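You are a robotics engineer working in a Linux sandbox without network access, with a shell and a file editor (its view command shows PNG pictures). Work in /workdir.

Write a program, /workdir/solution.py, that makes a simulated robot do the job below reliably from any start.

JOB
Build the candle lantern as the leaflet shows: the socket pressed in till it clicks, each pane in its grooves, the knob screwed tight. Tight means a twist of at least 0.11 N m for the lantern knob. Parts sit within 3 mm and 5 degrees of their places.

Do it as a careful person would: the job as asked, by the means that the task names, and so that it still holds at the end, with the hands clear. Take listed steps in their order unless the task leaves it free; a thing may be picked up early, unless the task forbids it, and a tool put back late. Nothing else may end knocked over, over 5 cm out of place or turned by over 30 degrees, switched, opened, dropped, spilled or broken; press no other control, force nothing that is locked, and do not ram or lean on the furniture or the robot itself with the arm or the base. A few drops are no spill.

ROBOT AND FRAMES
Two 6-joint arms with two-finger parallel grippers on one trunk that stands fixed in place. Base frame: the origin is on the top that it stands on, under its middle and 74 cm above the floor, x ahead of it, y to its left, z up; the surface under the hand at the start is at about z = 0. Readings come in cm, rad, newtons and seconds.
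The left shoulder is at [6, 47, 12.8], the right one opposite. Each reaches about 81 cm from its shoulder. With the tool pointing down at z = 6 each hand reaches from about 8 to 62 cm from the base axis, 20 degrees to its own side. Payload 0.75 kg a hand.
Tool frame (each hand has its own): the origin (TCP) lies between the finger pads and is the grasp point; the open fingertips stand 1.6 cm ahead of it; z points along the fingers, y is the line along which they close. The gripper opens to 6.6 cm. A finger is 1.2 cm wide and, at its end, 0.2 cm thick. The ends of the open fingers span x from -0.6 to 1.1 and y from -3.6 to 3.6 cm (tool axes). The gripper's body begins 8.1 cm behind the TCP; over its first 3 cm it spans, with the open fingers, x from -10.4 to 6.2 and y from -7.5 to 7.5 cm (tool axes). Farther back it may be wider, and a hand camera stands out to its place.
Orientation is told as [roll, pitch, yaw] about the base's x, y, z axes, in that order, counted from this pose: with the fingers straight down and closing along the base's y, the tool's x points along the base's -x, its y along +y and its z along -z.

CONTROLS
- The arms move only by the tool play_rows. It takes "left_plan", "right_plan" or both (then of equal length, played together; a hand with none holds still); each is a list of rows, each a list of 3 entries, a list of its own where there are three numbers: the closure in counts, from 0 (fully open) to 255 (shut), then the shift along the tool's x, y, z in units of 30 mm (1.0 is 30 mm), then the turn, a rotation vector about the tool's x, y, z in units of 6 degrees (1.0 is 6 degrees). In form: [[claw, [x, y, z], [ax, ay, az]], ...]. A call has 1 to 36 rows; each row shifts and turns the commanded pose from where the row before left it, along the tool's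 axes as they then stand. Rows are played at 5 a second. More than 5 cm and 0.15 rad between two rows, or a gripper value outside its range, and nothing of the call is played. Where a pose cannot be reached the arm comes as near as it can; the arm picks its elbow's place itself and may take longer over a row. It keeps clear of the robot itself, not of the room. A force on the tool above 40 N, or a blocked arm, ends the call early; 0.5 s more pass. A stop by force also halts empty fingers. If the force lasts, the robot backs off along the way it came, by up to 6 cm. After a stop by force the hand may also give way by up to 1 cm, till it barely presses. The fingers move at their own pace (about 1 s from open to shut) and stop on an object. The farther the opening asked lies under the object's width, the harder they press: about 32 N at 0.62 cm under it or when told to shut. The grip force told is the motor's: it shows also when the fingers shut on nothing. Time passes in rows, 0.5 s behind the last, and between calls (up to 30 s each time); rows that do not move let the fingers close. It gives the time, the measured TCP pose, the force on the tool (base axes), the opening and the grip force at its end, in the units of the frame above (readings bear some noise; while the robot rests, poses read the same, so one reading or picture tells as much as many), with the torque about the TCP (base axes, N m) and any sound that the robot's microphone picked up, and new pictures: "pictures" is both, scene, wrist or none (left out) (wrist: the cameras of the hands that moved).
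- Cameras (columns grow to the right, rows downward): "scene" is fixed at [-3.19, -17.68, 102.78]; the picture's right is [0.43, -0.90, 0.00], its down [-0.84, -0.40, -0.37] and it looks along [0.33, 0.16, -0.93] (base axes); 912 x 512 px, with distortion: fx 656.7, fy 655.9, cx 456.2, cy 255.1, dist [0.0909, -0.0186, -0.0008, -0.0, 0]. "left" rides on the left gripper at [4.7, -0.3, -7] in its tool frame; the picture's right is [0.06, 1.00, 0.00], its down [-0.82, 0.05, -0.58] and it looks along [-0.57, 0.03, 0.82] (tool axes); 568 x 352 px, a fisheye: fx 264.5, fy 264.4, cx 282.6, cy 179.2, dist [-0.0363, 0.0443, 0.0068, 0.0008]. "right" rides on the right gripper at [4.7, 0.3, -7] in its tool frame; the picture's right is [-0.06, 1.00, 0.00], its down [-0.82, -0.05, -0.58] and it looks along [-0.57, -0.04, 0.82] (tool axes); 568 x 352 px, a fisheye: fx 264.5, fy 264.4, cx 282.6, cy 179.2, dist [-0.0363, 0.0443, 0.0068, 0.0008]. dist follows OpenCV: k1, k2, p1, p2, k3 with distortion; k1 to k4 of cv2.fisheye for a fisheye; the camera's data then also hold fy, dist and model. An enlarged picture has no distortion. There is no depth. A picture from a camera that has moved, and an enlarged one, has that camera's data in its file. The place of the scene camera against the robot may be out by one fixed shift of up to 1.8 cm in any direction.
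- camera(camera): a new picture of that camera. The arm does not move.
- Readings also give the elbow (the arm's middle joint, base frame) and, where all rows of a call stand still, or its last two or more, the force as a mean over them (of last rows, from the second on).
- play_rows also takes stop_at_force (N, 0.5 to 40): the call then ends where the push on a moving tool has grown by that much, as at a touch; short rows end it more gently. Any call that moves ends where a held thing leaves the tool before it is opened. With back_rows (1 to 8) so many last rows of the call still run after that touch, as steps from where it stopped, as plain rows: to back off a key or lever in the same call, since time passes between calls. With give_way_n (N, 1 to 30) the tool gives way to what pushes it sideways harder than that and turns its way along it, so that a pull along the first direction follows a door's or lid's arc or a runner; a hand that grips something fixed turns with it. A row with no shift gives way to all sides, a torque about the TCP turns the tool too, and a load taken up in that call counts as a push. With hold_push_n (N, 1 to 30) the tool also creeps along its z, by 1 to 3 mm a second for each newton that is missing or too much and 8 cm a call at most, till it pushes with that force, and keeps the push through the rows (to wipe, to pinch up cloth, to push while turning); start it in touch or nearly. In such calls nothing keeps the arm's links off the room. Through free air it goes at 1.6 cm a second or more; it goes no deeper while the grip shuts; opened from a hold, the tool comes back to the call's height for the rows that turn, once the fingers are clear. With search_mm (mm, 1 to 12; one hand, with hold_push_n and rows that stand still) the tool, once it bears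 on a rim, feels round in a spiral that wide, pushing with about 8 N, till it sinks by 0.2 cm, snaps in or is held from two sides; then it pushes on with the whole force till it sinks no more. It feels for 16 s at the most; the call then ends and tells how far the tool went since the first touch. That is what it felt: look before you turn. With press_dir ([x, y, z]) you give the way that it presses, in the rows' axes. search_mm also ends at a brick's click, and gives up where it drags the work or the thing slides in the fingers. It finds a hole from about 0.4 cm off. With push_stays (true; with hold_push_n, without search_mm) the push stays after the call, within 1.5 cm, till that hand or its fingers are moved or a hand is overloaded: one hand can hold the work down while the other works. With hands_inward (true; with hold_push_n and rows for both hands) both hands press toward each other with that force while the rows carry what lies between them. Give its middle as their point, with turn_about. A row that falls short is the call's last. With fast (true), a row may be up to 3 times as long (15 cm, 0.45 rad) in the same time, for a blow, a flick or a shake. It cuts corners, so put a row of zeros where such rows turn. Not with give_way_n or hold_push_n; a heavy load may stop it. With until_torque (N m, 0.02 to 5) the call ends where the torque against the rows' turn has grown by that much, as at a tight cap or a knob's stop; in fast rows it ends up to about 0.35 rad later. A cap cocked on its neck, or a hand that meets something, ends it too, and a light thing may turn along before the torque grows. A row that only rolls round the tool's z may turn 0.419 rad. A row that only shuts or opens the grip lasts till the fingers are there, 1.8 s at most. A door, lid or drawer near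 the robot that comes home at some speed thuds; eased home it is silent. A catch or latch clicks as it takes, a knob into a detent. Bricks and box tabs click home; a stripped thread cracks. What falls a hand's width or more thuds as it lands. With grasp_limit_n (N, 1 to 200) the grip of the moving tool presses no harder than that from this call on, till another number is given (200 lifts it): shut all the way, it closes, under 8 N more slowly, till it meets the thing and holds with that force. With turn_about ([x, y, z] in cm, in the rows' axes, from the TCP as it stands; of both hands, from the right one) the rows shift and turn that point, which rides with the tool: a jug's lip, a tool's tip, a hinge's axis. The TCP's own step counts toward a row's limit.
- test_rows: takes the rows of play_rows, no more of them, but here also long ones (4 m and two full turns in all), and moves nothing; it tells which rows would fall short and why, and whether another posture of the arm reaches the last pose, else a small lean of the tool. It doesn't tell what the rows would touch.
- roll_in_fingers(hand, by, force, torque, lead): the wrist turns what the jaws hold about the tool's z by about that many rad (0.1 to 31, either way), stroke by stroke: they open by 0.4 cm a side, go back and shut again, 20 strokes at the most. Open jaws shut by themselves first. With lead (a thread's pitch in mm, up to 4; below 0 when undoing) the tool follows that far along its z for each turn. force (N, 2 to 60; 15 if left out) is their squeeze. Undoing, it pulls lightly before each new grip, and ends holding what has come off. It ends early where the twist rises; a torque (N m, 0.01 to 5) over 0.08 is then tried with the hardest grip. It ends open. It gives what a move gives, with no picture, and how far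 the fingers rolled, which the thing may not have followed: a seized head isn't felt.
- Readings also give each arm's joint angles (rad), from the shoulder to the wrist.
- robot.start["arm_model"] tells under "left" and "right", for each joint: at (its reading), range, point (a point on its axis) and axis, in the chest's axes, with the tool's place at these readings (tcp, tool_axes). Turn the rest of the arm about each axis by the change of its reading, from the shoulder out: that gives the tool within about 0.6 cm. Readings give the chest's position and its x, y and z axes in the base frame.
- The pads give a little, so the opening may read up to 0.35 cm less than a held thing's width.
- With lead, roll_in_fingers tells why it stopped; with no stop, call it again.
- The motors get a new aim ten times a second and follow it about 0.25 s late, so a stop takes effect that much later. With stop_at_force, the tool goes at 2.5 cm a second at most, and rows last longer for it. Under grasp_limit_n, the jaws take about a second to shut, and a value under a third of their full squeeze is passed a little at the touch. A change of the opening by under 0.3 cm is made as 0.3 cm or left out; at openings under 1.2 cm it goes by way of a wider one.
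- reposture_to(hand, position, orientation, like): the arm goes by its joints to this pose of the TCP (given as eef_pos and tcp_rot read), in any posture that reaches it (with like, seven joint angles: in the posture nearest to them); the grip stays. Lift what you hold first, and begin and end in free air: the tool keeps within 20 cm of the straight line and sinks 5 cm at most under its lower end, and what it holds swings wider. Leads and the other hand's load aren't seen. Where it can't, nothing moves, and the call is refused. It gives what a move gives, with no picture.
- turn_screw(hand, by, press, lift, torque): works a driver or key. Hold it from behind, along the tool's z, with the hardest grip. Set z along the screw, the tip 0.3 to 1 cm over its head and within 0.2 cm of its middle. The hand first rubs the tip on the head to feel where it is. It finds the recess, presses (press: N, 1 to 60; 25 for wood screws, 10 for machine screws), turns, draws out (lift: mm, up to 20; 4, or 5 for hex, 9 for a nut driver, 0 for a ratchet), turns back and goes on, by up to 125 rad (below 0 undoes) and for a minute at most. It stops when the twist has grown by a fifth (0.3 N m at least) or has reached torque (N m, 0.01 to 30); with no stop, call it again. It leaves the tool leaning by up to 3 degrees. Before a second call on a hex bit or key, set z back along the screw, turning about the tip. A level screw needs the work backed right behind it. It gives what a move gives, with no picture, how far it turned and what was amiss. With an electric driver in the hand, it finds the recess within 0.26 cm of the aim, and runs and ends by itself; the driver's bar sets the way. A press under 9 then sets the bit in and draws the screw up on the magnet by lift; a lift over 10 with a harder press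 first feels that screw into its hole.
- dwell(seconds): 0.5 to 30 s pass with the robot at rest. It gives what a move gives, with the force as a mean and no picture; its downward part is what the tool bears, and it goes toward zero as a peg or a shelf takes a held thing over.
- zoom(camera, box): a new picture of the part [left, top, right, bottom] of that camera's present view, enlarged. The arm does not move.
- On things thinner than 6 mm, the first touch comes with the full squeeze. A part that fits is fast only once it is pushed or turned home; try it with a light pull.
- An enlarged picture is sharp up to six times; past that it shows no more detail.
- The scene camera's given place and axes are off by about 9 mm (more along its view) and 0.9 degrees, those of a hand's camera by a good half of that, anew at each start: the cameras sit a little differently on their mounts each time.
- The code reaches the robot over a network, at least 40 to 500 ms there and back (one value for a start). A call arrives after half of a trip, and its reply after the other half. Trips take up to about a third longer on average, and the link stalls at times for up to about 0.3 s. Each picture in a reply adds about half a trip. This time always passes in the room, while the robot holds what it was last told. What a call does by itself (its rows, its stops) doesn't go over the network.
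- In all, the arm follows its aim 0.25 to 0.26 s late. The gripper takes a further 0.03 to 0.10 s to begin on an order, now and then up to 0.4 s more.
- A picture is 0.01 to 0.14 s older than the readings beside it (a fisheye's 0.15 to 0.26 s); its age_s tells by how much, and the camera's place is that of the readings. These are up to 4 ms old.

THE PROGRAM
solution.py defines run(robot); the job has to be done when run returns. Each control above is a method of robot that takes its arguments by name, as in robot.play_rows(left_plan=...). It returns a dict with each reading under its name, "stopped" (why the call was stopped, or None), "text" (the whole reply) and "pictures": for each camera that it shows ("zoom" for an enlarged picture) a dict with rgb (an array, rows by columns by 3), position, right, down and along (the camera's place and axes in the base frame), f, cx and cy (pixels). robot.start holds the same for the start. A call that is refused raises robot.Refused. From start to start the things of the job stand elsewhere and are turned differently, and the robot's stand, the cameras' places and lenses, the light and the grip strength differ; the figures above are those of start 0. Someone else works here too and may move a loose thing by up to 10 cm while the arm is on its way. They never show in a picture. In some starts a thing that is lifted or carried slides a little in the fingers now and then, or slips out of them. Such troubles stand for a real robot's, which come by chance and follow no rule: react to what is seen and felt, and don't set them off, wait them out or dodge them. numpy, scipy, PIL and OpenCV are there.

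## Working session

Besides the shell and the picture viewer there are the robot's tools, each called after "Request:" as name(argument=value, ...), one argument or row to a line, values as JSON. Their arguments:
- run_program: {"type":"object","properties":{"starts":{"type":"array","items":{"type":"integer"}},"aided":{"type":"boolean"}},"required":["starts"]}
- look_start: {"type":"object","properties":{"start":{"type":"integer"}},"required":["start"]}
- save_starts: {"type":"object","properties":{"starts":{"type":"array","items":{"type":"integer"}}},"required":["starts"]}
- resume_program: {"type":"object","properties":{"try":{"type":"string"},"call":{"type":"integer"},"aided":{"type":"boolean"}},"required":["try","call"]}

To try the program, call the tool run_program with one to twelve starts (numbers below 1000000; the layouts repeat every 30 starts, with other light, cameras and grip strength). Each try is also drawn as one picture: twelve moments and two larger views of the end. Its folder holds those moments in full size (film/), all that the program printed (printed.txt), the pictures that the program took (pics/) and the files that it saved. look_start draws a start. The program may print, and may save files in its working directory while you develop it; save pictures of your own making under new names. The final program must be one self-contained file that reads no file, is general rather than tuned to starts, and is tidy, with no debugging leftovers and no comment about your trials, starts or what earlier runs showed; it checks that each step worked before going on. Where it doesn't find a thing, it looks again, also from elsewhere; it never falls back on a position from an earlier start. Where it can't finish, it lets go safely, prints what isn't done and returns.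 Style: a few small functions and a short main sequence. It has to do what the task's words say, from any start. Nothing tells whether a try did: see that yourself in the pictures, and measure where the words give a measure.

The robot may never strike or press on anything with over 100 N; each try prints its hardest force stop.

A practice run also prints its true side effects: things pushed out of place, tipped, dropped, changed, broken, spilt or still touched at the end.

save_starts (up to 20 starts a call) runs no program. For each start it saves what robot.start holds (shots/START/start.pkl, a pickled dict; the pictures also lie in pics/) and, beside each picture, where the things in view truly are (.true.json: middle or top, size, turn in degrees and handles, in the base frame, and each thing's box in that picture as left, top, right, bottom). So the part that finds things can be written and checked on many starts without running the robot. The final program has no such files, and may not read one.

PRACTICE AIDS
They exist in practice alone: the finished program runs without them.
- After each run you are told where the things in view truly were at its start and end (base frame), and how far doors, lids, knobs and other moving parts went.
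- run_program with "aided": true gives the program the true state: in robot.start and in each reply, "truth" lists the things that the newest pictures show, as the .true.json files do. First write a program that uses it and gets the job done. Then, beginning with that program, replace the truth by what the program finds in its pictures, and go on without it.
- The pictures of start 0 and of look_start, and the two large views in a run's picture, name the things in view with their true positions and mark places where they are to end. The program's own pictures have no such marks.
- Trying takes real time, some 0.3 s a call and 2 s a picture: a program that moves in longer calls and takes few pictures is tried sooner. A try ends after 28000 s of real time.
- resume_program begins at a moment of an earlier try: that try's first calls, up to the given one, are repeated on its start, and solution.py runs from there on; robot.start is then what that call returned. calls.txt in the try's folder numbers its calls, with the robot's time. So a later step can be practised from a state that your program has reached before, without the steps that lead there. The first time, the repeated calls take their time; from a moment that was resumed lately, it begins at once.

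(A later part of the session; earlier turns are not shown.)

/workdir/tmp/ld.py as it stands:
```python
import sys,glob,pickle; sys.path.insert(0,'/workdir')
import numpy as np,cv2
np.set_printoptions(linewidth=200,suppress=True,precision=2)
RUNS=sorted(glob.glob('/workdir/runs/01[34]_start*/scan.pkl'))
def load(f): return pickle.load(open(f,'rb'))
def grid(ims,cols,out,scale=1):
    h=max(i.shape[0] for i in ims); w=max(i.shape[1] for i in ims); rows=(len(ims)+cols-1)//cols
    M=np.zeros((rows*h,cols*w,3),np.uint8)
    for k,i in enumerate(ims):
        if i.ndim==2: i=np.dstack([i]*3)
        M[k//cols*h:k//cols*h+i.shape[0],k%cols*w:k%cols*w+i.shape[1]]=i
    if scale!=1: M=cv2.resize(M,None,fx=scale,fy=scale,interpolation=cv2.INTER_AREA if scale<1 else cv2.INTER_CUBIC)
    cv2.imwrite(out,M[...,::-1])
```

Request:
run_program(
  starts=[123,124,125,126,128,129,130,131,132,133,134,135],
)

```text
start 123: the program ran to its end; ended at 1443 s after 796 calls; force stops 0; side effects: none; picture: runs/058_start123/film.png
truly, at the start (base frame, cm): lantern base middle [30.7, -12.0, 1.1], turned 115.0 degrees; votive candle middle [33.2, 38.6, 2.9], turned -40.0 degrees; grooved post middle [20.5, 33.9, 5.5], turned 90.0 degrees; amber pane middle [33.5, 33.8, 4.4], turned 0.0 degrees; grooved post middle [20.5, 29.3, 5.5], turned 90.0 degrees; amber pane middle [33.5, 29.4, 4.4], turned 0.0 degrees; grooved post middle [20.5, 24.7, 5.5], turned 90.0 degrees; amber pane middle [33.5, 24.8, 4.4], turned 0.0 degrees; grooved post middle [20.5, 20.1, 5.5], turned 90.0 degrees; amber pane middle [33.5, 20.0, 4.4], turned 0.0 degrees; crown frame middle [11.4, -14.1, 0.9], turned -41.0 degrees; lantern roof middle [24.4, -38.7, 3.4], turned -85.0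 degrees; copper cowl middle [33.5, -28.5, 0.8], turned 96.0 degrees; candle socket middle [24.0, 4.3, 1.3], turned -17.0 degrees; lantern knob middle [9.3, -32.8, 1.2], turned 13.0 degrees; lantern leaflet middle [55.3, -6.4, 13.3], turned -90.0 degrees
truly, at the end (base frame, cm): lantern base middle [7.9, 19.5, 1.1], turned 48.0 degrees; votive candle middle [8.0, 19.5, 4.3], turned -124.0 degrees; grooved post middle [8.3, 13.8, 6.0], turned 48.0 degrees; amber pane middle [5.3, 16.4, 6.1], turned -42.0 degrees; grooved post middle [13.6, 19.8, 6.0], turned 138.0 degrees; amber pane middle [10.9, 16.8, 6.1], turned -132.0 degrees; amber pane middle [10.6, 22.4, 6.1], turned -42.0 degrees; grooved post middle [2.3, 19.1, 6.0], turned -42.0 degrees; crown frame middle [7.9, 19.4, 11.1], turned 48.0 degrees; lantern roof middle [7.9, 19.3, 14.7], turned -42.0 degrees; copper cowl middle [7.9, 19.3, 16.5], turned 128.0 degrees; candle socket middle [7.9, 19.5, 2.3], turned -29.0 degrees; lantern knob middle [7.9, 19.3, 18.4], turned -29.0 degrees; wick bridge middle [29.5, 59.0, 0.8], turned -90.0 degrees; pouring pan middle [21.5, 59.0, 1.1], turned -90.0 degrees; thumb nut middle [37.0, 61.0, 0.8], turned -90.0 degrees
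crown: the crown is not where it was
The lantern is built.

start 124: the program ran to its end; ended at 823 s after 424 calls; force stops 0; side effects: none; picture: runs/058_start124/film.png
truly, at the start (base frame, cm): lantern base middle [22.2, -14.4, 1.1], turned 99.0 degrees; votive candle middle [34.4, -3.2, 2.9], turned 43.0 degrees; grooved post middle [20.5, 18.9, 5.5], turned 90.0 degrees; amber pane middle [33.5, 18.8, 4.4], turned 0.0 degrees; grooved post middle [20.5, 14.3, 5.5], turned 90.0 degrees; amber pane middle [33.5, 14.4, 4.4], turned 0.0 degrees; grooved post middle [20.5, 9.7, 5.5], turned 90.0 degrees; amber pane middle [33.5, 9.8, 4.4], turned 0.0 degrees; grooved post middle [20.5, 5.1, 5.5], turned 90.0 degrees; amber pane middle [33.5, 5.0, 4.4], turned 0.0 degrees; crown frame middle [-0.7, -27.3, 0.9], turned 57.0 degrees; lantern roof middle [27.7, -54.4, 3.4], turned -14.0 degrees; copper cowl middle [39.5, -21.3, 0.8], turned -54.0 degrees; candle socket middle [41.7, 8.0, 1.3], turned -90.0 degrees; lantern knob middle [34.2, -34.0, 1.2], turned 46.0 degrees; lantern leaflet middle [56.2, -18.8, 13.3], turned -85.0 degrees
truly, at the end (base frame, cm): lantern base middle [7.8, 20.6, 1.1], turned 50.0 degrees; votive candle middle [7.8, 20.6, 4.3], turned -34.0 degrees; grooved post middle [13.4, 21.1, 6.0], turned 140.0 degrees; amber pane middle [35.2, 23.0, 1.6], turned 0.0 degrees; grooved post middle [7.3, 26.3, 6.0], turned -131.0 degrees; amber pane middle [33.5, 14.4, 4.4], turned 0.0 degrees; grooved post middle [2.2, 20.1, 6.0], turned -40.0 degrees; amber pane middle [33.5, 9.8, 4.4], turned 0.0 degrees; grooved post middle [8.3, 15.0, 6.0], turned 50.0 degrees; amber pane middle [33.5, 5.0, 4.4], turned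 0.0 degrees; crown frame middle [-0.7, -27.3, 0.9], turned 57.0 degrees; lantern roof middle [27.7, -54.4, 3.4], turned -14.0 degrees; copper cowl middle [39.5, -21.3, 0.8], turned -54.0 degrees; candle socket middle [7.8, 20.6, 2.3], turned 4.0 degrees; lantern knob middle [34.2, -34.0, 1.2], turned 46.0 degrees; thumb nut middle [37.0, 53.0, 0.8], turned -90.0 degrees
base: the base is not where it was
base: a part slipped from the fingers
pane 1: the pane 1 does not go in
pane 1: the pane 1 does not go in
pane 1: the pane 1 does not go in
pane 1: the pane 1 does not go in
pane 1: the pane 1 does not go in
pane 1: the pane 1 does not go in
pane 1: the pane 1 does not go in
pane 1: the pane 1 does not go in
pane 1: the pane 1 does not go in
pane 1: the pane 1 does not go in
Stopped: the pane 1 does not go in. Not done: pane 1, pane 2, pane 3, pane 4, crown, roof, cowl, knob

start 125: the program ran to its end; ended at 1305 s after 759 calls; force stops 0; side effects: none; picture: runs/058_start125/film.png
truly, at the start (base frame, cm): lantern base middle [18.6, -13.2, 1.1], turned -173.0 degrees; votive candle middle [27.8, 34.6, 2.9], turned 137.0 degrees; grooved post middle [25.5, 28.9, 5.5], turned 90.0 degrees; amber pane middle [38.5, 28.8, 4.4], turned 0.0 degrees; grooved post middle [25.5, 24.3, 5.5], turned 90.0 degrees; amber pane middle [38.5, 24.4, 4.4], turned 0.0 degrees; grooved post middle [25.5, 19.7, 5.5], turned 90.0 degrees; amber pane middle [38.5, 19.8, 4.4], turned 0.0 degrees; grooved post middle [25.5, 15.1, 5.5], turned 90.0 degrees; amber pane middle [38.5, 15.0, 4.4], turned 0.0 degrees; crown frame middle [33.8, -37.8, 0.9], turned 157.0 degrees; lantern roof middle [58.5, -35.0, 3.4], turned 93.0 degrees; copper cowl middle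 [37.0, -16.7, 0.8], turned 6.0 degrees; candle socket middle [41.2, -2.3, 1.3], turned -170.0 degrees; lantern knob middle [21.3, -26.8, 1.2], turned 92.0 degrees; lantern leaflet middle [57.5, 0.4, 13.3], turned -89.0 degrees
truly, at the end (base frame, cm): lantern base middle [12.6, 17.1, 1.1], turned 148.0 degrees; votive candle middle [12.6, 17.1, 4.3], turned -119.0 degrees; grooved post middle [13.8, 11.6, 6.0], turned 57.0 degrees; amber pane middle [10.4, 13.7, 6.1], turned -33.0 degrees; grooved post middle [18.1, 18.3, 6.0], turned 148.0 degrees; amber pane middle [16.0, 14.9, 6.1], turned -123.0 degrees; grooved post middle [11.3, 22.6, 6.0], turned -122.0 degrees; amber pane middle [14.7, 20.5, 6.1], turned -33.0 degrees; grooved post middle [7.1, 15.9, 6.0], turned -32.0 degrees; amber pane middle [9.2, 19.3, 6.1], turned -123.0 degrees; crown frame middle [12.6, 17.1, 11.1], turned -123.0 degrees; lantern roof middle [12.6, 17.1, 14.7], turned 57.0 degrees; copper cowl middle [12.5, 17.2, 16.5], turned 6.0 degrees; candle socket middle [12.6, 17.1, 2.3], turned -173.0 degrees; lantern knob middle [12.6, 17.1, 18.4], turned 72.0 degrees; pouring pan middle [26.5, 54.0, 1.1], turned -90.0 degrees
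roof: the roof does not go in
The lantern is built.

start 126: the program ran to its end; ended at 1612 s after 760 calls; force stops 0; side effects: none; picture: runs/058_start126/film.png
truly, at the start (base frame, cm): lantern base middle [34.8, -6.7, 1.1], turned -54.0 degrees; votive candle middle [11.0, -9.4, 2.9], turned -94.0 degrees; grooved post middle [20.5, 28.9, 5.5], turned 90.0 degrees; amber pane middle [33.5, 28.8, 4.4], turned 0.0 degrees; grooved post middle [20.5, 24.3, 5.5], turned 90.0 degrees; amber pane middle [33.5, 24.4, 4.4], turned 0.0 degrees; grooved post middle [20.5, 19.7, 5.5], turned 90.0 degrees; amber pane middle [33.5, 19.8, 4.4], turned 0.0 degrees; grooved post middle [20.5, 15.1, 5.5], turned 90.0 degrees; amber pane middle [33.5, 15.0, 4.4], turned 0.0 degrees; crown frame middle [21.2, -31.5, 0.9], turned -102.0 degrees; lantern roof middle [28.0, -50.0, 3.4], turned -53.0 degrees; copper cowl middle [21.5, -2.3, 0.8], turned 29.0 degrees; candle socket middle [21.6, -13.4, 1.3], turned -38.0 degrees; lantern knob middle [38.8, -32.9, 1.2], turned -135.0 degrees; lantern leaflet middle [54.6, -10.6, 13.3], turned -92.0 degrees
truly, at the end (base frame, cm): lantern base middle [8.1, 18.9, 1.1], turned 137.0 degrees; grooved post middle [2.4, 18.7, 6.0], turned -43.0 degrees; amber pane middle [5.1, 21.6, 6.1], turned -133.0 degrees; grooved post middle [8.3, 13.2, 6.0], turned 47.0 degrees; amber pane middle [5.3, 16.0, 6.1], turned -43.0 degrees; grooved post middle [13.7, 19.1, 6.0], turned 138.0 degrees; amber pane middle [11.0, 16.2, 6.1], turned -133.0 degrees; grooved post middle [7.8, 24.6, 6.0], turned -133.0 degrees; amber pane middle [10.8, 21.8, 6.1], turned -43.0 degrees; crown frame middle [8.1, 18.9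, 11.1], turned -133.0 degrees; lantern roof middle [8.1, 18.9, 14.7], turned 46.0 degrees; copper cowl middle [8.1, 18.9, 16.5], turned 24.0 degrees; candle socket middle [8.1, 18.9, 2.3], turned -6.0 degrees; lantern knob middle [8.1, 18.9, 18.4], turned -138.0 degrees; wick bridge middle [29.5, 54.0, 0.8], turned -90.0 degrees; pouring pan middle [21.5, 54.0, 1.1], turned -90.0 degrees
knob: the knob is not where it was
The lantern is built.

start 128: the program ran to its end; ended at 1461 s after 858 calls; force stops 0; side effects: none; picture: runs/058_start128/film.png
truly, at the start (base frame, cm): lantern base middle [30.3, -16.0, 1.1], turned 107.0 degrees; votive candle middle [26.2, -3.4, 2.9], turned 102.0 degrees; grooved post middle [20.5, 18.9, 5.5], turned 90.0 degrees; amber pane middle [33.5, 18.8, 4.4], turned 0.0 degrees; grooved post middle [20.5, 14.3, 5.5], turned 90.0 degrees; amber pane middle [33.5, 14.4, 4.4], turned 0.0 degrees; grooved post middle [20.5, 9.7, 5.5], turned 90.0 degrees; amber pane middle [33.5, 9.8, 4.4], turned 0.0 degrees; grooved post middle [20.5, 5.1, 5.5], turned 90.0 degrees; amber pane middle [33.5, 5.0, 4.4], turned 0.0 degrees; crown frame middle [25.1, -32.1, 0.9], turned 174.0 degrees; lantern roof middle [21.5, -57.0, 3.4], turned 122.0 degrees; copper cowl middle [37.0, -49.3, 0.8], turned 107.0 degrees; candle socket middle [13.1, -16.7, 1.3], turned -62.0 degrees; lantern knob middle [11.0, -23.0, 1.2], turned 7.0 degrees; lantern leaflet middle [56.1, -25.7, 13.3], turned -89.0 degrees
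truly, at the end (base frame, cm): lantern base middle [7.5, 20.1, 1.1], turned 45.0 degrees; votive candle middle [7.5, 20.0, 4.3], turned -33.0 degrees; grooved post middle [7.6, 14.4, 6.0], turned 45.0 degrees; amber pane middle [4.7, 17.2, 6.1], turned -46.0 degrees; grooved post middle [13.2, 20.1, 6.0], turned 135.0 degrees; amber pane middle [10.3, 17.2, 6.1], turned -135.0 degrees; grooved post middle [7.5, 25.7, 6.0], turned -136.0 degrees; amber pane middle [10.4, 22.9, 6.1], turned -46.0 degrees; grooved post middle [1.9, 20.1, 6.0], turned -45.0 degrees; amber pane middle [4.7, 22.9, 6.1], turned -136.0 degrees; crown frame middle [7.5, 20.0, 11.1], turned -135.0 degrees; lantern roof middle [7.5, 20.0, 14.7], turned -136.0 degrees; copper cowl middle [7.5, 20.1, 16.5], turned -84.0 degrees; candle socket middle [7.5, 20.1, 2.3], turned -61.0 degrees; lantern knob middle [7.5, 20.0, 18.4], turned -2.0 degrees; thumb nut middle [37.0, 53.0, 0.8], turned -90.0 degrees
pane 3: the pane 3 does not go in
roof: the roof does not go in
cowl: a part slipped from the fingers
The lantern is built.

start 129: the program ran to its end; ended at 1422 s after 707 calls; force stops 0; side effects: none; picture: runs/058_start129/film.png
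truly, at the start (base frame, cm): lantern base middle [17.4, -5.7, 1.1], turned -42.0 degrees; votive candle middle [14.6, 16.9, 2.9], turned 108.0 degrees; grooved post middle [20.5, 23.9, 5.5], turned 90.0 degrees; amber pane middle [33.5, 23.8, 4.4], turned 0.0 degrees; grooved post middle [20.5, 19.3, 5.5], turned 90.0 degrees; amber pane middle [33.5, 19.4, 4.4], turned 0.0 degrees; grooved post middle [20.5, 14.7, 5.5], turned 90.0 degrees; amber pane middle [33.5, 14.8, 4.4], turned 0.0 degrees; grooved post middle [20.5, 10.1, 5.5], turned 90.0 degrees; amber pane middle [33.5, 10.0, 4.4], turned 0.0 degrees; crown frame middle [34.9, -5.2, 0.9], turned -123.0 degrees; lantern roof middle [24.8, -47.9, 3.4], turned -37.0 degrees; copper cowl middle [35.4, -35.3, 0.8], turned 80.0 degrees; candle socket middle [13.5, 33.3, 1.3], turned -38.0 degrees; lantern knob middle [45.5, -49.1, 1.2], turned 49.0 degrees; lantern leaflet middle [55.4, -10.9, 13.3], turned -91.0 degrees
truly, at the end (base frame, cm): lantern base middle [1.2, 20.5, 1.1], turned -56.0 degrees; votive candle middle [1.2, 20.5, 4.3], turned 8.0 degrees; grooved post middle [6.7, 19.4, 6.0], turned 125.0 degrees; amber pane middle [3.4, 17.1, 6.1], turned -146.0 degrees; grooved post middle [2.2, 26.0, 6.0], turned -146.0 degrees; amber pane middle [4.5, 22.7, 6.1], turned -57.0 degrees; grooved post middle [-4.4, 21.5, 6.0], turned -56.0 degrees; amber pane middle [-1.1, 23.8, 6.1], turned -146.0 degrees; grooved post middle [0.1, 14.9, 6.0], turned 34.0 degrees; amber pane middle [-2.2, 18.2, 6.1], turned -56.0 degrees; crown frame middle [1.2, 20.4, 11.1], turned -146.0 degrees; lantern roof middle [1.2, 20.4, 14.7], turned 33.0 degrees; copper cowl middle [1.1, 20.5, 16.5], turned 112.0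 degrees; candle socket middle [1.2, 20.5, 2.3], turned -31.0 degrees; lantern knob middle [1.2, 20.4, 18.4], turned 77.0 degrees; wick bridge middle [29.5, 49.0, 0.8], turned -90.0 degrees
The lantern is built.

start 130: the program ran to its end; ended at 1316 s after 747 calls; force stops 0; side effects: none; picture: runs/058_start130/film.png
truly, at the start (base frame, cm): lantern base middle [21.5, 0.2, 1.1], turned -114.0 degrees; votive candle middle [28.5, 15.0, 2.9], turned 144.0 degrees; grooved post middle [20.5, 33.9, 5.5], turned 90.0 degrees; amber pane middle [33.5, 33.8, 4.4], turned 0.0 degrees; grooved post middle [20.5, 29.3, 5.5], turned 90.0 degrees; amber pane middle [33.5, 29.4, 4.4], turned 0.0 degrees; grooved post middle [20.5, 24.7, 5.5], turned 90.0 degrees; amber pane middle [33.5, 24.8, 4.4], turned 0.0 degrees; grooved post middle [20.5, 20.1, 5.5], turned 90.0 degrees; amber pane middle [33.5, 20.0, 4.4], turned 0.0 degrees; crown frame middle [24.1, -24.0, 0.9], turned -56.0 degrees; lantern roof middle [26.6, -39.3, 3.4], turned 172.0 degrees; copper cowl middle [37.7, -15.6, 0.8], turned 9.0 degrees; candle socket middle [4.6, 21.8, 1.3], turned -157.0 degrees; lantern knob middle [45.4, -29.8, 1.2], turned 114.0 degrees; lantern leaflet middle [55.0, -1.0, 13.3], turned -90.0 degrees
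truly, at the end (base frame, cm): lantern base middle [8.4, 20.1, 1.1], turned -133.0 degrees; votive candle middle [8.4, 20.1, 4.3], turned 57.0 degrees; grooved post middle [14.1, 20.3, 6.0], turned 137.0 degrees; amber pane middle [11.3, 17.3, 6.1], turned -133.0 degrees; grooved post middle [8.2, 25.8, 6.0], turned -133.0 degrees; amber pane middle [11.1, 23.0, 6.1], turned -43.0 degrees; grooved post middle [2.8, 19.9, 6.0], turned -43.0 degrees; amber pane middle [5.5, 22.8, 6.1], turned -133.0 degrees; grooved post middle [8.6, 14.4, 6.0], turned 47.0 degrees; amber pane middle [5.7, 17.1, 6.1], turned -43.0 degrees; crown frame middle [8.4, 20.0, 11.1], turned -43.0 degrees; lantern roof middle [8.4, 20.1, 14.7], turned -133.0 degrees; copper cowl middle [8.4, 20.1, 16.5], turned 10.0 degrees; candle socket middle [8.4, 20.1, 2.3], turned -161.0 degrees; lantern knob middle [8.4, 20.1, 18.4], turned 131.0 degrees; wick bridge middle [29.5, 59.0, 0.8], turned -90.0 degrees
socket: a part slipped from the fingers
The lantern is built.

start 131: the program ran to its end; ended at 1514 s after 746 calls; force stops 0; side effects: none; picture: runs/058_start131/film.png
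truly, at the start (base frame, cm): lantern base middle [20.0, 0.3, 1.1], turned -169.0 degrees; votive candle middle [10.4, 25.6, 2.9], turned -3.0 degrees; grooved post middle [20.5, 38.9, 5.5], turned 90.0 degrees; amber pane middle [33.5, 38.8, 4.4], turned 0.0 degrees; grooved post middle [20.5, 34.3, 5.5], turned 90.0 degrees; amber pane middle [33.5, 34.4, 4.4], turned 0.0 degrees; grooved post middle [20.5, 29.7, 5.5], turned 90.0 degrees; amber pane middle [33.5, 29.8, 4.4], turned 0.0 degrees; grooved post middle [20.5, 25.1, 5.5], turned 90.0 degrees; amber pane middle [33.5, 25.0, 4.4], turned 0.0 degrees; crown frame middle [25.9, -20.0, 0.9], turned -4.0 degrees; lantern roof middle [6.5, -30.4, 3.4], turned 165.0 degrees; copper cowl middle [32.5, -36.3, 0.8], turned -6.0 degrees; candle socket middle [27.1, 13.0, 1.3], turned -44.0 degrees; lantern knob middle [38.2, -15.8, 1.2], turned -109.0 degrees; lantern leaflet middle [55.0, -7.3, 13.3], turned -82.0 degrees
truly, at the end (base frame, cm): lantern base middle [1.9, 21.4, 1.1], turned -145.0 degrees; votive candle middle [2.0, 21.3, 4.3], turned -27.0 degrees; grooved post middle [7.5, 20.3, 6.0], turned 125.0 degrees; grooved post middle [3.0, 27.0, 6.0], turned -145.0 degrees; grooved post middle [-3.6, 22.4, 6.0], turned -56.0 degrees; amber pane middle [-0.3, 24.7, 6.1], turned -146.0 degrees; grooved post middle [0.9, 15.8, 6.0], turned 34.0 degrees; amber pane middle [-1.4, 19.2, 6.1], turned -56.0 degrees; crown frame middle [2.0, 21.4, 11.1], turned -56.0 degrees; lantern roof middle [2.0, 21.4, 14.7], turned 124.0 degrees; copper cowl middle [2.0, 21.4, 16.5], turned 27.0 degrees; candle socket middle [1.9, 21.4, 2.3], turned -84.0 degrees; lantern knob middle [2.0, 21.4, 18.4], turned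 -132.0 degrees; wick bridge middle [29.5, 64.0, 0.8], turned -90.0 degrees; pouring pan middle [21.5, 64.0, 1.1], turned -90.0 degrees; thumb nut middle [37.0, 66.0, 0.8], turned -90.0 degrees
pane 3: the pane 3 does not go in
pane 4: the pane 4 does not go in
The lantern is built.

start 132: the program ran to its end; ended at 1516 s after 799 calls; force stops 0; side effects: none; picture: runs/058_start132/film.png
truly, at the start (base frame, cm): lantern base middle [27.3, -4.8, 1.1], turned -102.0 degrees; votive candle middle [-1.2, 24.4, 2.9], turned 35.0 degrees; grooved post middle [20.5, 28.9, 5.5], turned 90.0 degrees; amber pane middle [33.5, 28.8, 4.4], turned 0.0 degrees; grooved post middle [20.5, 24.3, 5.5], turned 90.0 degrees; amber pane middle [33.5, 24.4, 4.4], turned 0.0 degrees; grooved post middle [20.5, 19.7, 5.5], turned 90.0 degrees; amber pane middle [33.5, 19.8, 4.4], turned 0.0 degrees; grooved post middle [20.5, 15.1, 5.5], turned 90.0 degrees; amber pane middle [33.5, 15.0, 4.4], turned 0.0 degrees; crown frame middle [9.3, -20.2, 0.9], turned 115.0 degrees; lantern roof middle [31.7, -42.4, 3.4], turned 125.0 degrees; copper cowl middle [30.8, -23.3, 0.8], turned 5.0 degrees; candle socket middle [23.0, -18.1, 1.3], turned -12.0 degrees; lantern knob middle [38.6, -9.5, 1.2], turned -89.0 degrees; lantern leaflet middle [53.3, -14.5, 13.3], turned -93.0 degrees
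truly, at the end (base frame, cm): lantern base middle [8.1, 18.9, 1.1], turned 46.0 degrees; grooved post middle [8.2, 13.2, 6.0], turned 46.0 degrees; amber pane middle [5.3, 16.0, 6.1], turned -44.0 degrees; grooved post middle [13.7, 18.9, 6.0], turned 136.0 degrees; amber pane middle [11.0, 16.1, 6.1], turned -134.0 degrees; crown frame middle [8.1, 18.9, 11.1], turned 45.0 degrees; lantern roof middle [8.1, 18.8, 14.7], turned 135.0 degrees; copper cowl middle [8.0, 18.9, 16.5], turned 23.0 degrees; candle socket middle [8.1, 18.9, 2.3], turned 3.0 degrees; lantern knob middle [8.1, 18.8, 18.4], turned 148.0 degrees; wick bridge middle [29.5, 54.0, 0.8], turned -90.0 degrees; pouring pan middle [21.5, 54.0, 1.1], turned -90.0 degrees; thumb nut middle [37.0, 56.0, 0.8], turned -90.0 degrees; thumb nut middle [37.0, 63.0, 0.8], turned -90.0 degrees; mould base middle [25.5, 82.0, 7.6], turned -90.0 degrees; mould leaflet middle [53.3, 82.0, 13.3], turned -90.0 degrees
pane 1: the pane 1 does not go in
roof: the roof is not where it was
The lantern is built.

start 133: the program ran to its end; ended at 1277 s after 783 calls; force stops 0; side effects: none; picture: runs/058_start133/film.png
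truly, at the start (base frame, cm): lantern base middle [26.0, -0.5, 1.1], turned 172.0 degrees; votive candle middle [1.2, 34.3, 2.9], turned -82.0 degrees; grooved post middle [20.5, 33.9, 5.5], turned 90.0 degrees; amber pane middle [33.5, 33.8, 4.4], turned 0.0 degrees; grooved post middle [20.5, 29.3, 5.5], turned 90.0 degrees; amber pane middle [33.5, 29.4, 4.4], turned 0.0 degrees; grooved post middle [20.5, 24.7, 5.5], turned 90.0 degrees; amber pane middle [33.5, 24.8, 4.4], turned 0.0 degrees; grooved post middle [20.5, 20.1, 5.5], turned 90.0 degrees; amber pane middle [33.5, 20.0, 4.4], turned 0.0 degrees; crown frame middle [21.2, -18.4, 0.9], turned 4.0 degrees; lantern roof middle [23.3, -36.5, 3.4], turned 37.0 degrees; copper cowl middle [37.9, -20.0, 0.8], turned 178.0 degrees; candle socket middle [25.6, 13.6, 1.3], turned -158.0 degrees; lantern knob middle [32.5, -14.2, 1.2], turned -76.0 degrees; lantern leaflet middle [55.4, 4.8, 13.3], turned -85.0 degrees
truly, at the end (base frame, cm): lantern base middle [8.0, 20.1, 1.1], turned 135.0 degrees; votive candle middle [8.0, 20.1, 4.3], turned -140.0 degrees; grooved post middle [13.7, 20.1, 6.0], turned 136.0 degrees; amber pane middle [10.8, 17.3, 6.1], turned -136.0 degrees; grooved post middle [8.0, 25.8, 6.0], turned -135.0 degrees; amber pane middle [10.9, 22.9, 6.1], turned -46.0 degrees; grooved post middle [2.3, 20.1, 6.0], turned -45.0 degrees; amber pane middle [5.2, 23.0, 6.1], turned -136.0 degrees; grooved post middle [8.0, 14.4, 6.0], turned 45.0 degrees; amber pane middle [5.2, 17.3, 6.1], turned -46.0 degrees; crown frame middle [8.0, 20.1, 11.1], turned -45.0 degrees; lantern roof middle [8.0, 20.1, 14.7], turned 134.0 degrees; copper cowl middle [8.0, 20.1, 16.5], turned -167.0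 degrees; candle socket middle [8.0, 20.1, 2.3], turned 112.0 degrees; lantern knob middle [8.0, 20.1, 18.4], turned -78.0 degrees; wick bridge middle [29.5, 59.0, 0.8], turned -90.0 degrees
The lantern is built.

start 134: the program ran to its end; ended at 1131 s after 638 calls; force stops 0; side effects: none; picture: runs/058_start134/film.png
truly, at the start (base frame, cm): lantern base middle [36.1, -4.8, 1.1], turned -104.0 degrees; votive candle middle [16.4, -3.7, 2.9], turned -146.0 degrees; grooved post middle [25.5, 23.9, 5.5], turned 90.0 degrees; amber pane middle [38.5, 23.8, 4.4], turned 0.0 degrees; grooved post middle [25.5, 19.3, 5.5], turned 90.0 degrees; amber pane middle [38.5, 19.4, 4.4], turned 0.0 degrees; grooved post middle [25.5, 14.7, 5.5], turned 90.0 degrees; amber pane middle [38.5, 14.8, 4.4], turned 0.0 degrees; grooved post middle [25.5, 10.1, 5.5], turned 90.0 degrees; amber pane middle [38.5, 10.0, 4.4], turned 0.0 degrees; crown frame middle [23.0, -27.1, 0.9], turned 167.0 degrees; lantern roof middle [35.4, -54.5, 3.4], turned 22.0 degrees; copper cowl middle [36.9, -26.3, 0.8], turned -177.0 degrees; candle socket middle [20.5, 29.9, 1.3], turned 91.0 degrees; lantern knob middle [43.7, -16.4, 1.2], turned 167.0 degrees; wick bridge middle [34.5, 49.0, 0.8], turned -90.0 degrees
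truly, at the end (base frame, cm): lantern base middle [12.4, 17.7, 1.1], turned -124.0 degrees; votive candle middle [12.4, 17.6, 4.3], turned 120.0 degrees; grooved post middle [18.0, 18.7, 6.0], turned 146.0 degrees; amber pane middle [15.7, 15.4, 6.1], turned -125.0 degrees; grooved post middle [11.4, 23.2, 6.0], turned -124.0 degrees; amber pane middle [14.7, 20.9, 6.1], turned -34.0 degrees; grooved post middle [6.8, 16.6, 6.0], turned -34.0 degrees; amber pane middle [9.1, 19.9, 6.1], turned -125.0 degrees; grooved post middle [13.5, 12.1, 6.0], turned 56.0 degrees; amber pane middle [10.2, 14.3, 6.1], turned -34.0 degrees; crown frame middle [12.4, 17.6, 11.1], turned 146.0 degrees; lantern roof middle [12.5, 17.6, 14.7], turned 146.0 degrees; copper cowl middle [12.5, 17.6, 16.5], turned -146.0 degrees; candle socket middle [12.4, 17.7, 2.3], turned -166.0 degrees; lantern knob middle [36.9, 4.7, 1.3], turned 73.0 degrees; pouring pan middle [26.5, 49.0, 1.1], turned -90.0 degrees
pane 1: the pane 1 does not go in
pane 1: the pane 1 does not go in
pane 1: the pane 1 does not go in
pane 1: the pane 1 does not go in
pane 2: the pane 2 does not go in
pane 2: the pane 2 does not go in
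knob: a part slipped from the fingers
knob: the knob is not where it was
knob: the knob is not where it was
knob: the knob is not where it was
knob: the knob is not where it was
knob: the knob is not where it was
knob: the knob is not where it was
knob: the knob is not where it was
knob: the knob is not where it was
knob: the knob is not where it was
Stopped: the knob is not where it was. Not done: knob

start 135: the program ran to its end; ended at 1278 s after 740 calls; force stops 0; side effects: none; picture: runs/058_start135/film.png
truly, at the start (base frame, cm): lantern base middle [33.4, -7.4, 1.1], turned -67.0 degrees; votive candle middle [20.9, -2.8, 2.9], turned -130.0 degrees; grooved post middle [20.5, 28.9, 5.5], turned 90.0 degrees; amber pane middle [33.5, 28.8, 4.4], turned 0.0 degrees; grooved post middle [20.5, 24.3, 5.5], turned 90.0 degrees; amber pane middle [33.5, 24.4, 4.4], turned 0.0 degrees; grooved post middle [20.5, 19.7, 5.5], turned 90.0 degrees; amber pane middle [33.5, 19.8, 4.4], turned 0.0 degrees; grooved post middle [20.5, 15.1, 5.5], turned 90.0 degrees; amber pane middle [33.5, 15.0, 4.4], turned 0.0 degrees; crown frame middle [8.7, -24.2, 0.9], turned 67.0 degrees; lantern roof middle [39.3, -22.5, 3.4], turned 88.0 degrees; copper cowl middle [52.9, -34.7, 0.8], turned -146.0 degrees; candle socket middle [11.3, 19.7, 1.3], turned 170.0 degrees; lantern knob middle [32.9, -37.0, 1.2], turned -70.0 degrees; lantern leaflet middle [57.7, -7.2, 13.3], turned -91.0 degrees
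truly, at the end (base frame, cm): lantern base middle [2.1, 21.4, 1.1], turned 38.0 degrees; votive candle middle [2.1, 21.4, 4.3], turned -151.0 degrees; grooved post middle [2.8, 27.0, 6.0], turned -142.0 degrees; amber pane middle [5.3, 23.8, 6.1], turned -53.0 degrees; grooved post middle [-3.6, 22.0, 6.0], turned -53.0 degrees; amber pane middle [-0.4, 24.5, 6.1], turned -143.0 degrees; grooved post middle [1.4, 15.7, 6.0], turned 38.0 degrees; amber pane middle [-1.1, 18.9, 6.1], turned -52.0 degrees; grooved post middle [7.7, 20.6, 6.0], turned 128.0 degrees; amber pane middle [4.5, 18.2, 6.1], turned -143.0 degrees; crown frame middle [2.1, 21.3, 11.1], turned -53.0 degrees; lantern roof middle [2.1, 21.3, 14.7], turned 127.0 degrees; copper cowl middle [2.0, 21.4, 16.5], turned -45.0 degrees; candle socket middle [2.1, 21.4, 2.3], turned 159.0 degrees; lantern knob middle [2.1, 21.3, 18.4], turned -69.0 degrees; wick bridge middle [29.5, 54.0, 0.8], turned -90.0 degrees
The lantern is built.
```

```bash
cd /workdir; python tmp/sum.py 058 | sed -e 's/s4.1 //g' -e "s/left \[[^]]*\] [0-9.]*//g" -e "s/'the //g" | cut -c1-900
```

```text
058_start123 |sock |crowR |baseR |base |sock snap -0.15 |cand -0.15 |post1 -0.14 |post2 -0.07 |post3 -0.16 |post4 -0.15 L0.02 |pane1 -0.06 L0.03 |pane2 0.02 L0.03 |pane3 -0.08 L0.02 |pane4 -0.06 L0.02 |crowR |crow !!@396 crown is not where it was')  |crow -0.21 flat |roofR |roof 0.03 flat |cowlR |cowl -0.12 |knobR |knob -0.05 s1.9 s2.5T flat 796 1443 END real 1506 cpu 73
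058_start124 |baseR |base !!@74 base is not where it was')  |base !!@91 'a part slipped from the fingers')  |base |sock snap -0.15 |candR |cand -0.13 |post1 0.09 |post2 -0.13 |post3 -0.16 |post4 -0.06 L0.04 |pane1 MISS@299(9.46,0.26) !!@300 pane 1 does not go in')  MISS@308(8.17,0.26) !!@309 pane 1 does not go in')  MISS@321(8.48,0.25) !!@322 pane 1 does not go in')  MISS@332(8.27,0.23) !!@333 pane 1 does not go in')  MISS@344(8.53,0.33) !!@345 pane 1 does not go in')  MISS@360(8.42,0.28) !!@361 pane 1 does not go in')  MISS@379(7.54,0.36) !!@380 pane 1 does not go in')  MISS@389(8.37,0.30) !!@390 pane 1 does not go in')  MISS@405(8.32,0.26) !!@406 pane 1 does not go in')  MISS@417(8.28,0.20) 424  823 END real 798 cpu 76
058_start125 |baseR |base |sockR |sock snap -0.24 |cand -0.11 |post1 -0.09 |post2 -0.06 |post3 -0.10 |post4 -0.12 L0.03 |pane1 -0.09 L0.02 |pane2 -0.02 L0.02 |pane3 -0.09 L0.03 |pane4 -0.01 L0.02 |crowR |crow -0.07 flat |roofR |roof MISS@430(0.45,0.31) !!@431 roof does not go in')  0.02 flat |cowlR |cowl -0.16 |knobR |knob -0.03 s2.2 s2.3T flat 759 1305 END real 1460 cpu 78
058_start126 |base |sockR |sock snap -0.14 |cand -0.08 |post1 -0.12 |post2 -0.13 |post3 -0.09 |post4 -0.15 L0.01 |pane1 -0.08 L0.02 |pane2 -0.08 L0.03 |pane3 -0.04 L0.04 |pane4 -0.09 L0.02 |cowl |crowR |crow -0.05 flat |cowl |roofR |roof -0.04 flat |cowl -0.16 |knobR !!@476 knob is not where it was') right [ 38.57 -31.89 8.27] 6.57 |knobR |knob -0.09 s2.1 s4.0 s4.0 s2.7T flat 760 1612 END real 1685 cpu 76
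058_start128 |sockR |baseR |base |sockR |sock snap -0.09 |cand -0.12 |post1 -0.08 |post2 -0.09 |post3 -0.10 |post4 -0.06 L0.04 |pane1 0.00 L0.02 |pane2 -0.01 L0.02 |pane3 MISS@349(0.34,0.20) !!@350 pane 3 does not go in')  -0.03 L0.02 |pane4 0.00 L0.01 |crowR |crow -0.11 flat |roofR |roof MISS@478(0.53,0.27) !!@479 roof does not go in')  -0.02 flat |cowlR !!@505 'a part slipped from the fingers') right [ 35.36 -44.65 11.91] 0.0 |uptuR |uptuR |cowlR |cowl -0.08 |knobR |knob -0.06 s1.9 s4.0 s4.0 s2.9T flat 858 1461 END real 1618 cpu 83
058_start129 |base |sock |sock snap -0.25 |cand -0.17 |post1 -0.15 |post2 -0.12 |post3 -0.17 |post4 -0.12 L0.02 |pane1 -0.08 L0.02 |pane2 -0.11 L0.02 |pane3 -0.06 L0.03 |pane4 -0.11 L0.02 |crow 0.01 flat |roofR |roof -0.09 flat |cowlR |cowl -0.07 |knobR |knob -0.07 s1.9 s2.4T flat 707 1422 END real 1548 cpu 73
058_start130 |sock !!@60 'a part slipped from the fingers')  |sock |base |sock snap -0.07 |cand -0.09 |post1 -0.15 |post2 -0.18 |post3 -0.12 |post4 -0.08 L0.04 |pane1 -0.01 L0.03 |pane2 -0.03 L0.02 |pane3 -0.02 L0.01 |pane4 -0.06 L0.01 |crowR |crow -0.09 flat |roofR |roof 0.03 flat |cowlR |cowl -0.07 |knobR |knob -0.04 s2.2 s2.3T flat 747 1316 END real 1482 cpu 75
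058_start131 |cand |base |sock snap -0.22 |cand -0.07 |post1 -0.19 |post2 -0.09 |post3 -0.09 |post4 -0.09 L0.02 |pane1 0.02 L0.01 |pane2 -0.03 L0.02 |pane3 MISS@295(8.74,0.63) !!@296 pane 3 does not go in')  -0.04 L0.02 |pane4 MISS@340(0.38,0.24) !!@341 pane 4 does not go in')  0.04 L0.03 |crowR |crow -0.02 flat |roofR |roof -0.01 flat |cowlR |cowl -0.14 |knobR |knob -0.08 s2.1 s2.2T flat 746 1514 END real 1631 cpu 80
058_start132 |cand |base |sockR |sock -0.04 snap |cand -0.14 |post1 -0.11 |post2 -0.21 |post3 -0.20 |post4 -0.05 L0.04 |pane1 MISS@270(0.35,0.26) !!@271 pane 1 does not go in')  -0.09 L0.03 |pane2 -0.11 L0.11 PINCH1 L0.05 |pane3 0.06 L0.06 |pane4 -0.07 L0.03 |crowR |crow 0.03 flat |roofR |roof !!@453 roof is not where it was')  |roof 0.07 flat |cowlR |cowl 0.18 |knobR |knob -0.06 s1.9 s2.4T flat 799 1516 END real 1613 cpu 78
058_start133 |base |sock snap -0.15 |cand |cand -0.08 |post1 -0.08 |post2 -0.16 |post3 -0.13 |post4 -0.09 L0.03 |pane1 -0.05 L0.01 |pane2 -0.01 L0.03 |pane3 0.01 L0.01 |pane4 -0.04 L0.01 |crowR |crow 0.02 flat |roofR |roof 0.02 flat |cowlR |cowl -0.07 |knobR |knob -0.08 s2.1 s2.6T flat 783 1277 END real 1433 cpu 77
058_start134 |cand |baseR |base |sock snap -0.14 |cand -0.13 |post1 -0.10 |post2 -0.10 |post3 -0.14 |post4 -0.12 L0.03 |pane1 MISS@250(8.77,0.50) !!@251 pane 1 does not go in')  MISS@262(8.74,0.52) !!@263 pane 1 does not go in')  MISS@272(8.75,0.54) !!@273 pane 1 does not go in')  MISS@282(8.71,0.42) !!@283 pane 1 does not go in')  -0.00 L0.04 |pane2 MISS@323(8.52,0.28) !!@324 pane 2 does not go in')  MISS@331(9.31,0.26) !!@332 pane 2 does not go in')  0.17 L0.15 PINCH4 L0.03 |pane3 -0.06 L0.28 PINCH3 L0.03 |pane4 0.00 L0.03 |crowR |crow -0.07 flat |roofR |roof 0.08 flat |cowlR |cowl -0.08 |knobR !!@556 'a part slipped from the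 fingers') right [ 40.21 -14.46 11.89] 0.0 |knobR !!@566 knob is not where it was') right [37.47 4.3 7.95] 6.55 |knobR !!@574 knob is not where it was') right [37.54 4.23 8.91] 6.55 |knobR !!@582 knob is not where it was') right [37.63 4.17 8.96] 6.55 |knobR !!@590
058_start135 |sock |base |sock snap -0.14 |cand -0.03 |post1 -0.18 |post2 -0.12 |post3 -0.13 |post4 -0.15 L0.02 |pane1 -0.01 L0.02 |pane2 0.02 L0.02 |pane3 0.22 L0.04 |pane4 0.02 L0.06 |crowR |crow 0.04 flat |roofR |roof -0.11 flat |cowlR |cowl -0.09 |knobR |knob -0.11 s2.1 s2.3T flat 740 1278 END real 1452 cpu 75
```

```bash
cd /workdir && awk '/PICK pane 1/{f=1} f' runs/058_start124/log.txt | head -75 | cut -c1-170
```

```text
280  574 PICK pane 1 left [33.86 19.    0.5 ]
283  578 fit#59 measure pane 1 p [33.77 18.29  0.36] d [-0.09 -0.72 -0.14] [-2.13 -0.98  1.21] match 0.50 seen 1.00 f 664
283  578 fit#60 measure pane 1 p [33.77 18.28  0.37] d [-0.   -0.   -0.13] [-2.27 -0.97  0.85] match 0.56 seen 1.00 f 664
289  591  land left n 5 miss 0.056 dz -0.06
290  592  push left miss [-0.05 -0.02 -0.04] F [0.7, -0.2, 2.5]
291  594  grip left 0.23 25.5 [33.53 18.53  7.8 ]
294  603 fit#61 inspect pane 1 p [ 0.13 -0.   -0.05] d [ 0.13 -0.   -0.05] [-0.12  0.05 -0.26] match 0.87 seen 0.69 f 453
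295  603 fit#62 sight  p [ 7.73 20.47 -0.22] d [-0.15  0.04 -0.16] [-0.08 -0.04 -0.04] match 0.85 seen 0.93 f 418
295  603  lean left [0.48 0.13 1.05]
296  607  land left n 1 miss 0.014 dz -0.17
297  607 fit#63 sight  p [ 7.74 20.42 -0.1 ] d [ 0.02 -0.08  0.1 ] [-0.03  0.05  0.03] match 0.87 seen 0.84 f 466
297  607  lean left [0.43 0.15 1.14]
299  612  land left n 2 miss 0.255 dz 0.26
299  612 MISSED 9.46 off 0.26
300  613  push left miss [-0.06  0.22  0.03] F [0.2, -0.8, -2.8]
300  613 TROUBLE pane 1 Trouble('the pane 1 does not go in') left [10.83 18.16 19.31] 0.2
300  613 SAVED trouble300 call 300
301  614  push left miss [-0.01  0.28  0.25] F [0.5, -1.0, -2.7]
303  616 fit#64 inspect pane 1 p [-0.04  0.01  0.66] d [-0.04  0.01  0.66] [0.1  0.83 0.04] match 0.79 seen 0.68 f 450
304  616 fit#65 sight  p [ 7.74 20.51 -0.19] d [-0.01  0.09 -0.09] [-0.   -0.06  0.05] match 0.83 seen 0.93 f 413
304  616  lean left [0.49 0.16 1.14]
305  620  land left n 1 miss 0.121 dz -0.24
306  620 fit#66 sight  p [ 7.76 20.4  -0.1 ] d [ 0.03 -0.11  0.08] [-0.07  0.03 -0.05] match 0.88 seen 0.89 f 483
306  620  lean left [0.45 0.22 1.25]
307  623  land left n 1 miss 0.047 dz 0.14
307  623  free 1.4
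308  624  sink dz 0.07 F [0.7, -0.9, 8.1] turn [-5.99 -6.07 -5.39] tq [-0.03 -0.22 -0.03]
308  624 MISSED 8.17 off 0.26
309  626  push left miss [0.1  0.13 0.11] F [1.0, -0.2, -2.7]
309  626 TROUBLE pane 1 Trouble('the pane 1 does not go in') left [11.03 18.11 20.05] 0.2
309  626 SAVED trouble309 call 309
310  627  push left miss [-0.04  0.2   0.29] F [-0.1, -1.0, -2.4]
312  629 fit#67 inspect pane 1 p [0.12 0.04 0.14] d [0.12 0.04 0.14] [ 0.28 -5.75  0.08] match 0.81 seen 0.67 f 470
313  629 fit#68 sight  p [ 7.68 20.51 -0.15] d [-0.08  0.09 -0.05] [0.05 0.01 0.01] match 0.85 seen 0.95 f 421
313  629  lean left [0.45 0.17 1.25]
314  633  land left n 1 miss 0.120 dz 0.08
315  633 fit#69 sight  p [ 7.75 20.4  -0.08] d [ 0.07 -0.1   0.07] [-0.02  0.02  0.03] match 0.96 seen 0.78 f 511
315  633  lean left [0.43 0.19 1.33]
320  644  land left n 5 miss 0.052 dz -0.03
320  644  free 2.5
321  645  sink dz 0.38 F [-0.2, -1.1, 9.5] turn [-4.82 -5.1  -1.23] tq [ 0.01 -0.18  0.  ]
321  645 MISSED 8.48 off 0.25
322  647  push left miss [0.03 0.11 0.15] F [0.7, -1.4, -2.7]
322  647 TROUBLE pane 1 Trouble('the pane 1 does not go in') left [10.85 18.   20.24] 0.2
322  647 SAVED trouble322 call 322
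323  648  push left miss [-0.04  0.14  0.21] F [0.3, -0.3, -3.5]
325  650 fit#70 inspect pane 1 p [ 0.05  0.01 -0.22] d [ 0.05  0.01 -0.22] [0.04 0.26 0.08] match 0.83 seen 0.69 f 497
326  650 fit#71 sight  p [ 7.75 20.46 -0.18] d [-0.01  0.07 -0.1 ] [ 0.01 -0.05 -0.04] match 0.85 seen 0.90 f 443
326  650  lean left [0.49 0.19 1.33]
327  654  land left n 1 miss 0.168 dz 0.01
328  654 fit#72 sight  p [ 7.71 20.45 -0.14] d [-0.02 -0.01  0.03] [0.04 0.05 0.01] match 0.94 seen 0.77 f 506
328  654  lean left [0.44 0.15 1.38]
331  660  land left n 3 miss 0.039 dz 0.04
331  660  free 2.3
332  662  sink dz 0.17 F [0.3, -1.4, 7.5] turn [-7.05 -6.2   1.64] tq [ 0.06 -0.26 -0.03]
332  662 MISSED 8.27 off 0.23
333  663  push left miss [0.05 0.21 0.17] F [0.4, 0.2, -2.9]
333  663 TROUBLE pane 1 Trouble('the pane 1 does not go in') left [10.82 18.12 19.97] 0.2
333  663 SAVED trouble333 call 333
334  665  push left miss [-0.02  0.    0.24] F [0.1, 0.4, -3.5]
336  666 fit#73 inspect pane 1 p [ 0.05 -0.01 -0.24] d [ 0.05 -0.01 -0.24] [ 0.1  -1.86  0.45] match 0.77 seen 0.71 f 487
337  666 fit#74 sight  p [ 7.71 20.48 -0.16] d [-0.02  0.04 -0.02] [-0.12  0.06  0.24] match 0.82 seen 0.91 f 429
337  666  lean left [0.35 0.25 1.38]
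338  671  land left n 1 miss 0.224 dz 0.07
339  671 fit#75 sight  p [ 7.78 20.41 -0.08] d [ 0.04 -0.11  0.08] [ 0.03 -0.03 -0.04] match 0.90 seen 0.71 f 506
339  671  lean left [0.39 0.22 1.56]
343  679  land left n 4 miss 0.049 dz -0.03
343  679  free 2.2
344  681  sink dz 0.43 F [0.4, -0.8, 9.5] turn [-8.6  -7.22 -2.27] tq [-0.02 -0.22 -0.  ]
344  681 MISSED 8.53 off 0.33
345  682  push left miss [0.1  0.07 0.15] F [0.2, -0.8, -3.1]
345  682 TROUBLE pane 1 Trouble('the pane 1 does not go in') left [10.91 17.92 19.77] 0.2
345  682 SAVED trouble345 call 345
346  684  push left miss [0.   0.1  0.19] F [-0.4, 1.3, -3.5]
348  685 fit#76 inspect pane 1 p [ 0.01 -0.01 -0.16] d [ 0.01 -0.01 -0.16] [0.08 0.85 0.11] match 0.76 seen 0.73 f 473
```

```bash
cd /workdir && cat tmp/ov.py; python tmp/ov.py 058_start124 3 1.0 61 64 67 70 73 76; python -c "
from PIL import Image; print(Image.open('/workdir/tmp/a.png').size)"
```

```text
import sys,glob; sys.path.insert(0,'/workdir/tmp')
from ld import *
d=sorted(glob.glob('/workdir/runs/*'+sys.argv[1]+'*'))[-1]; ids=[]
for a in sys.argv[4:]:
    ids+=list(range(int(a.split('-')[0]),int(a.split('-')[-1])+1))
grid([cv2.imread(d+'/ov/%03d.jpg'%i)[...,::-1] for i in ids],int(sys.argv[2]),'/workdir/tmp/a.png',float(sys.argv[3]))
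(1704, 1136)
```

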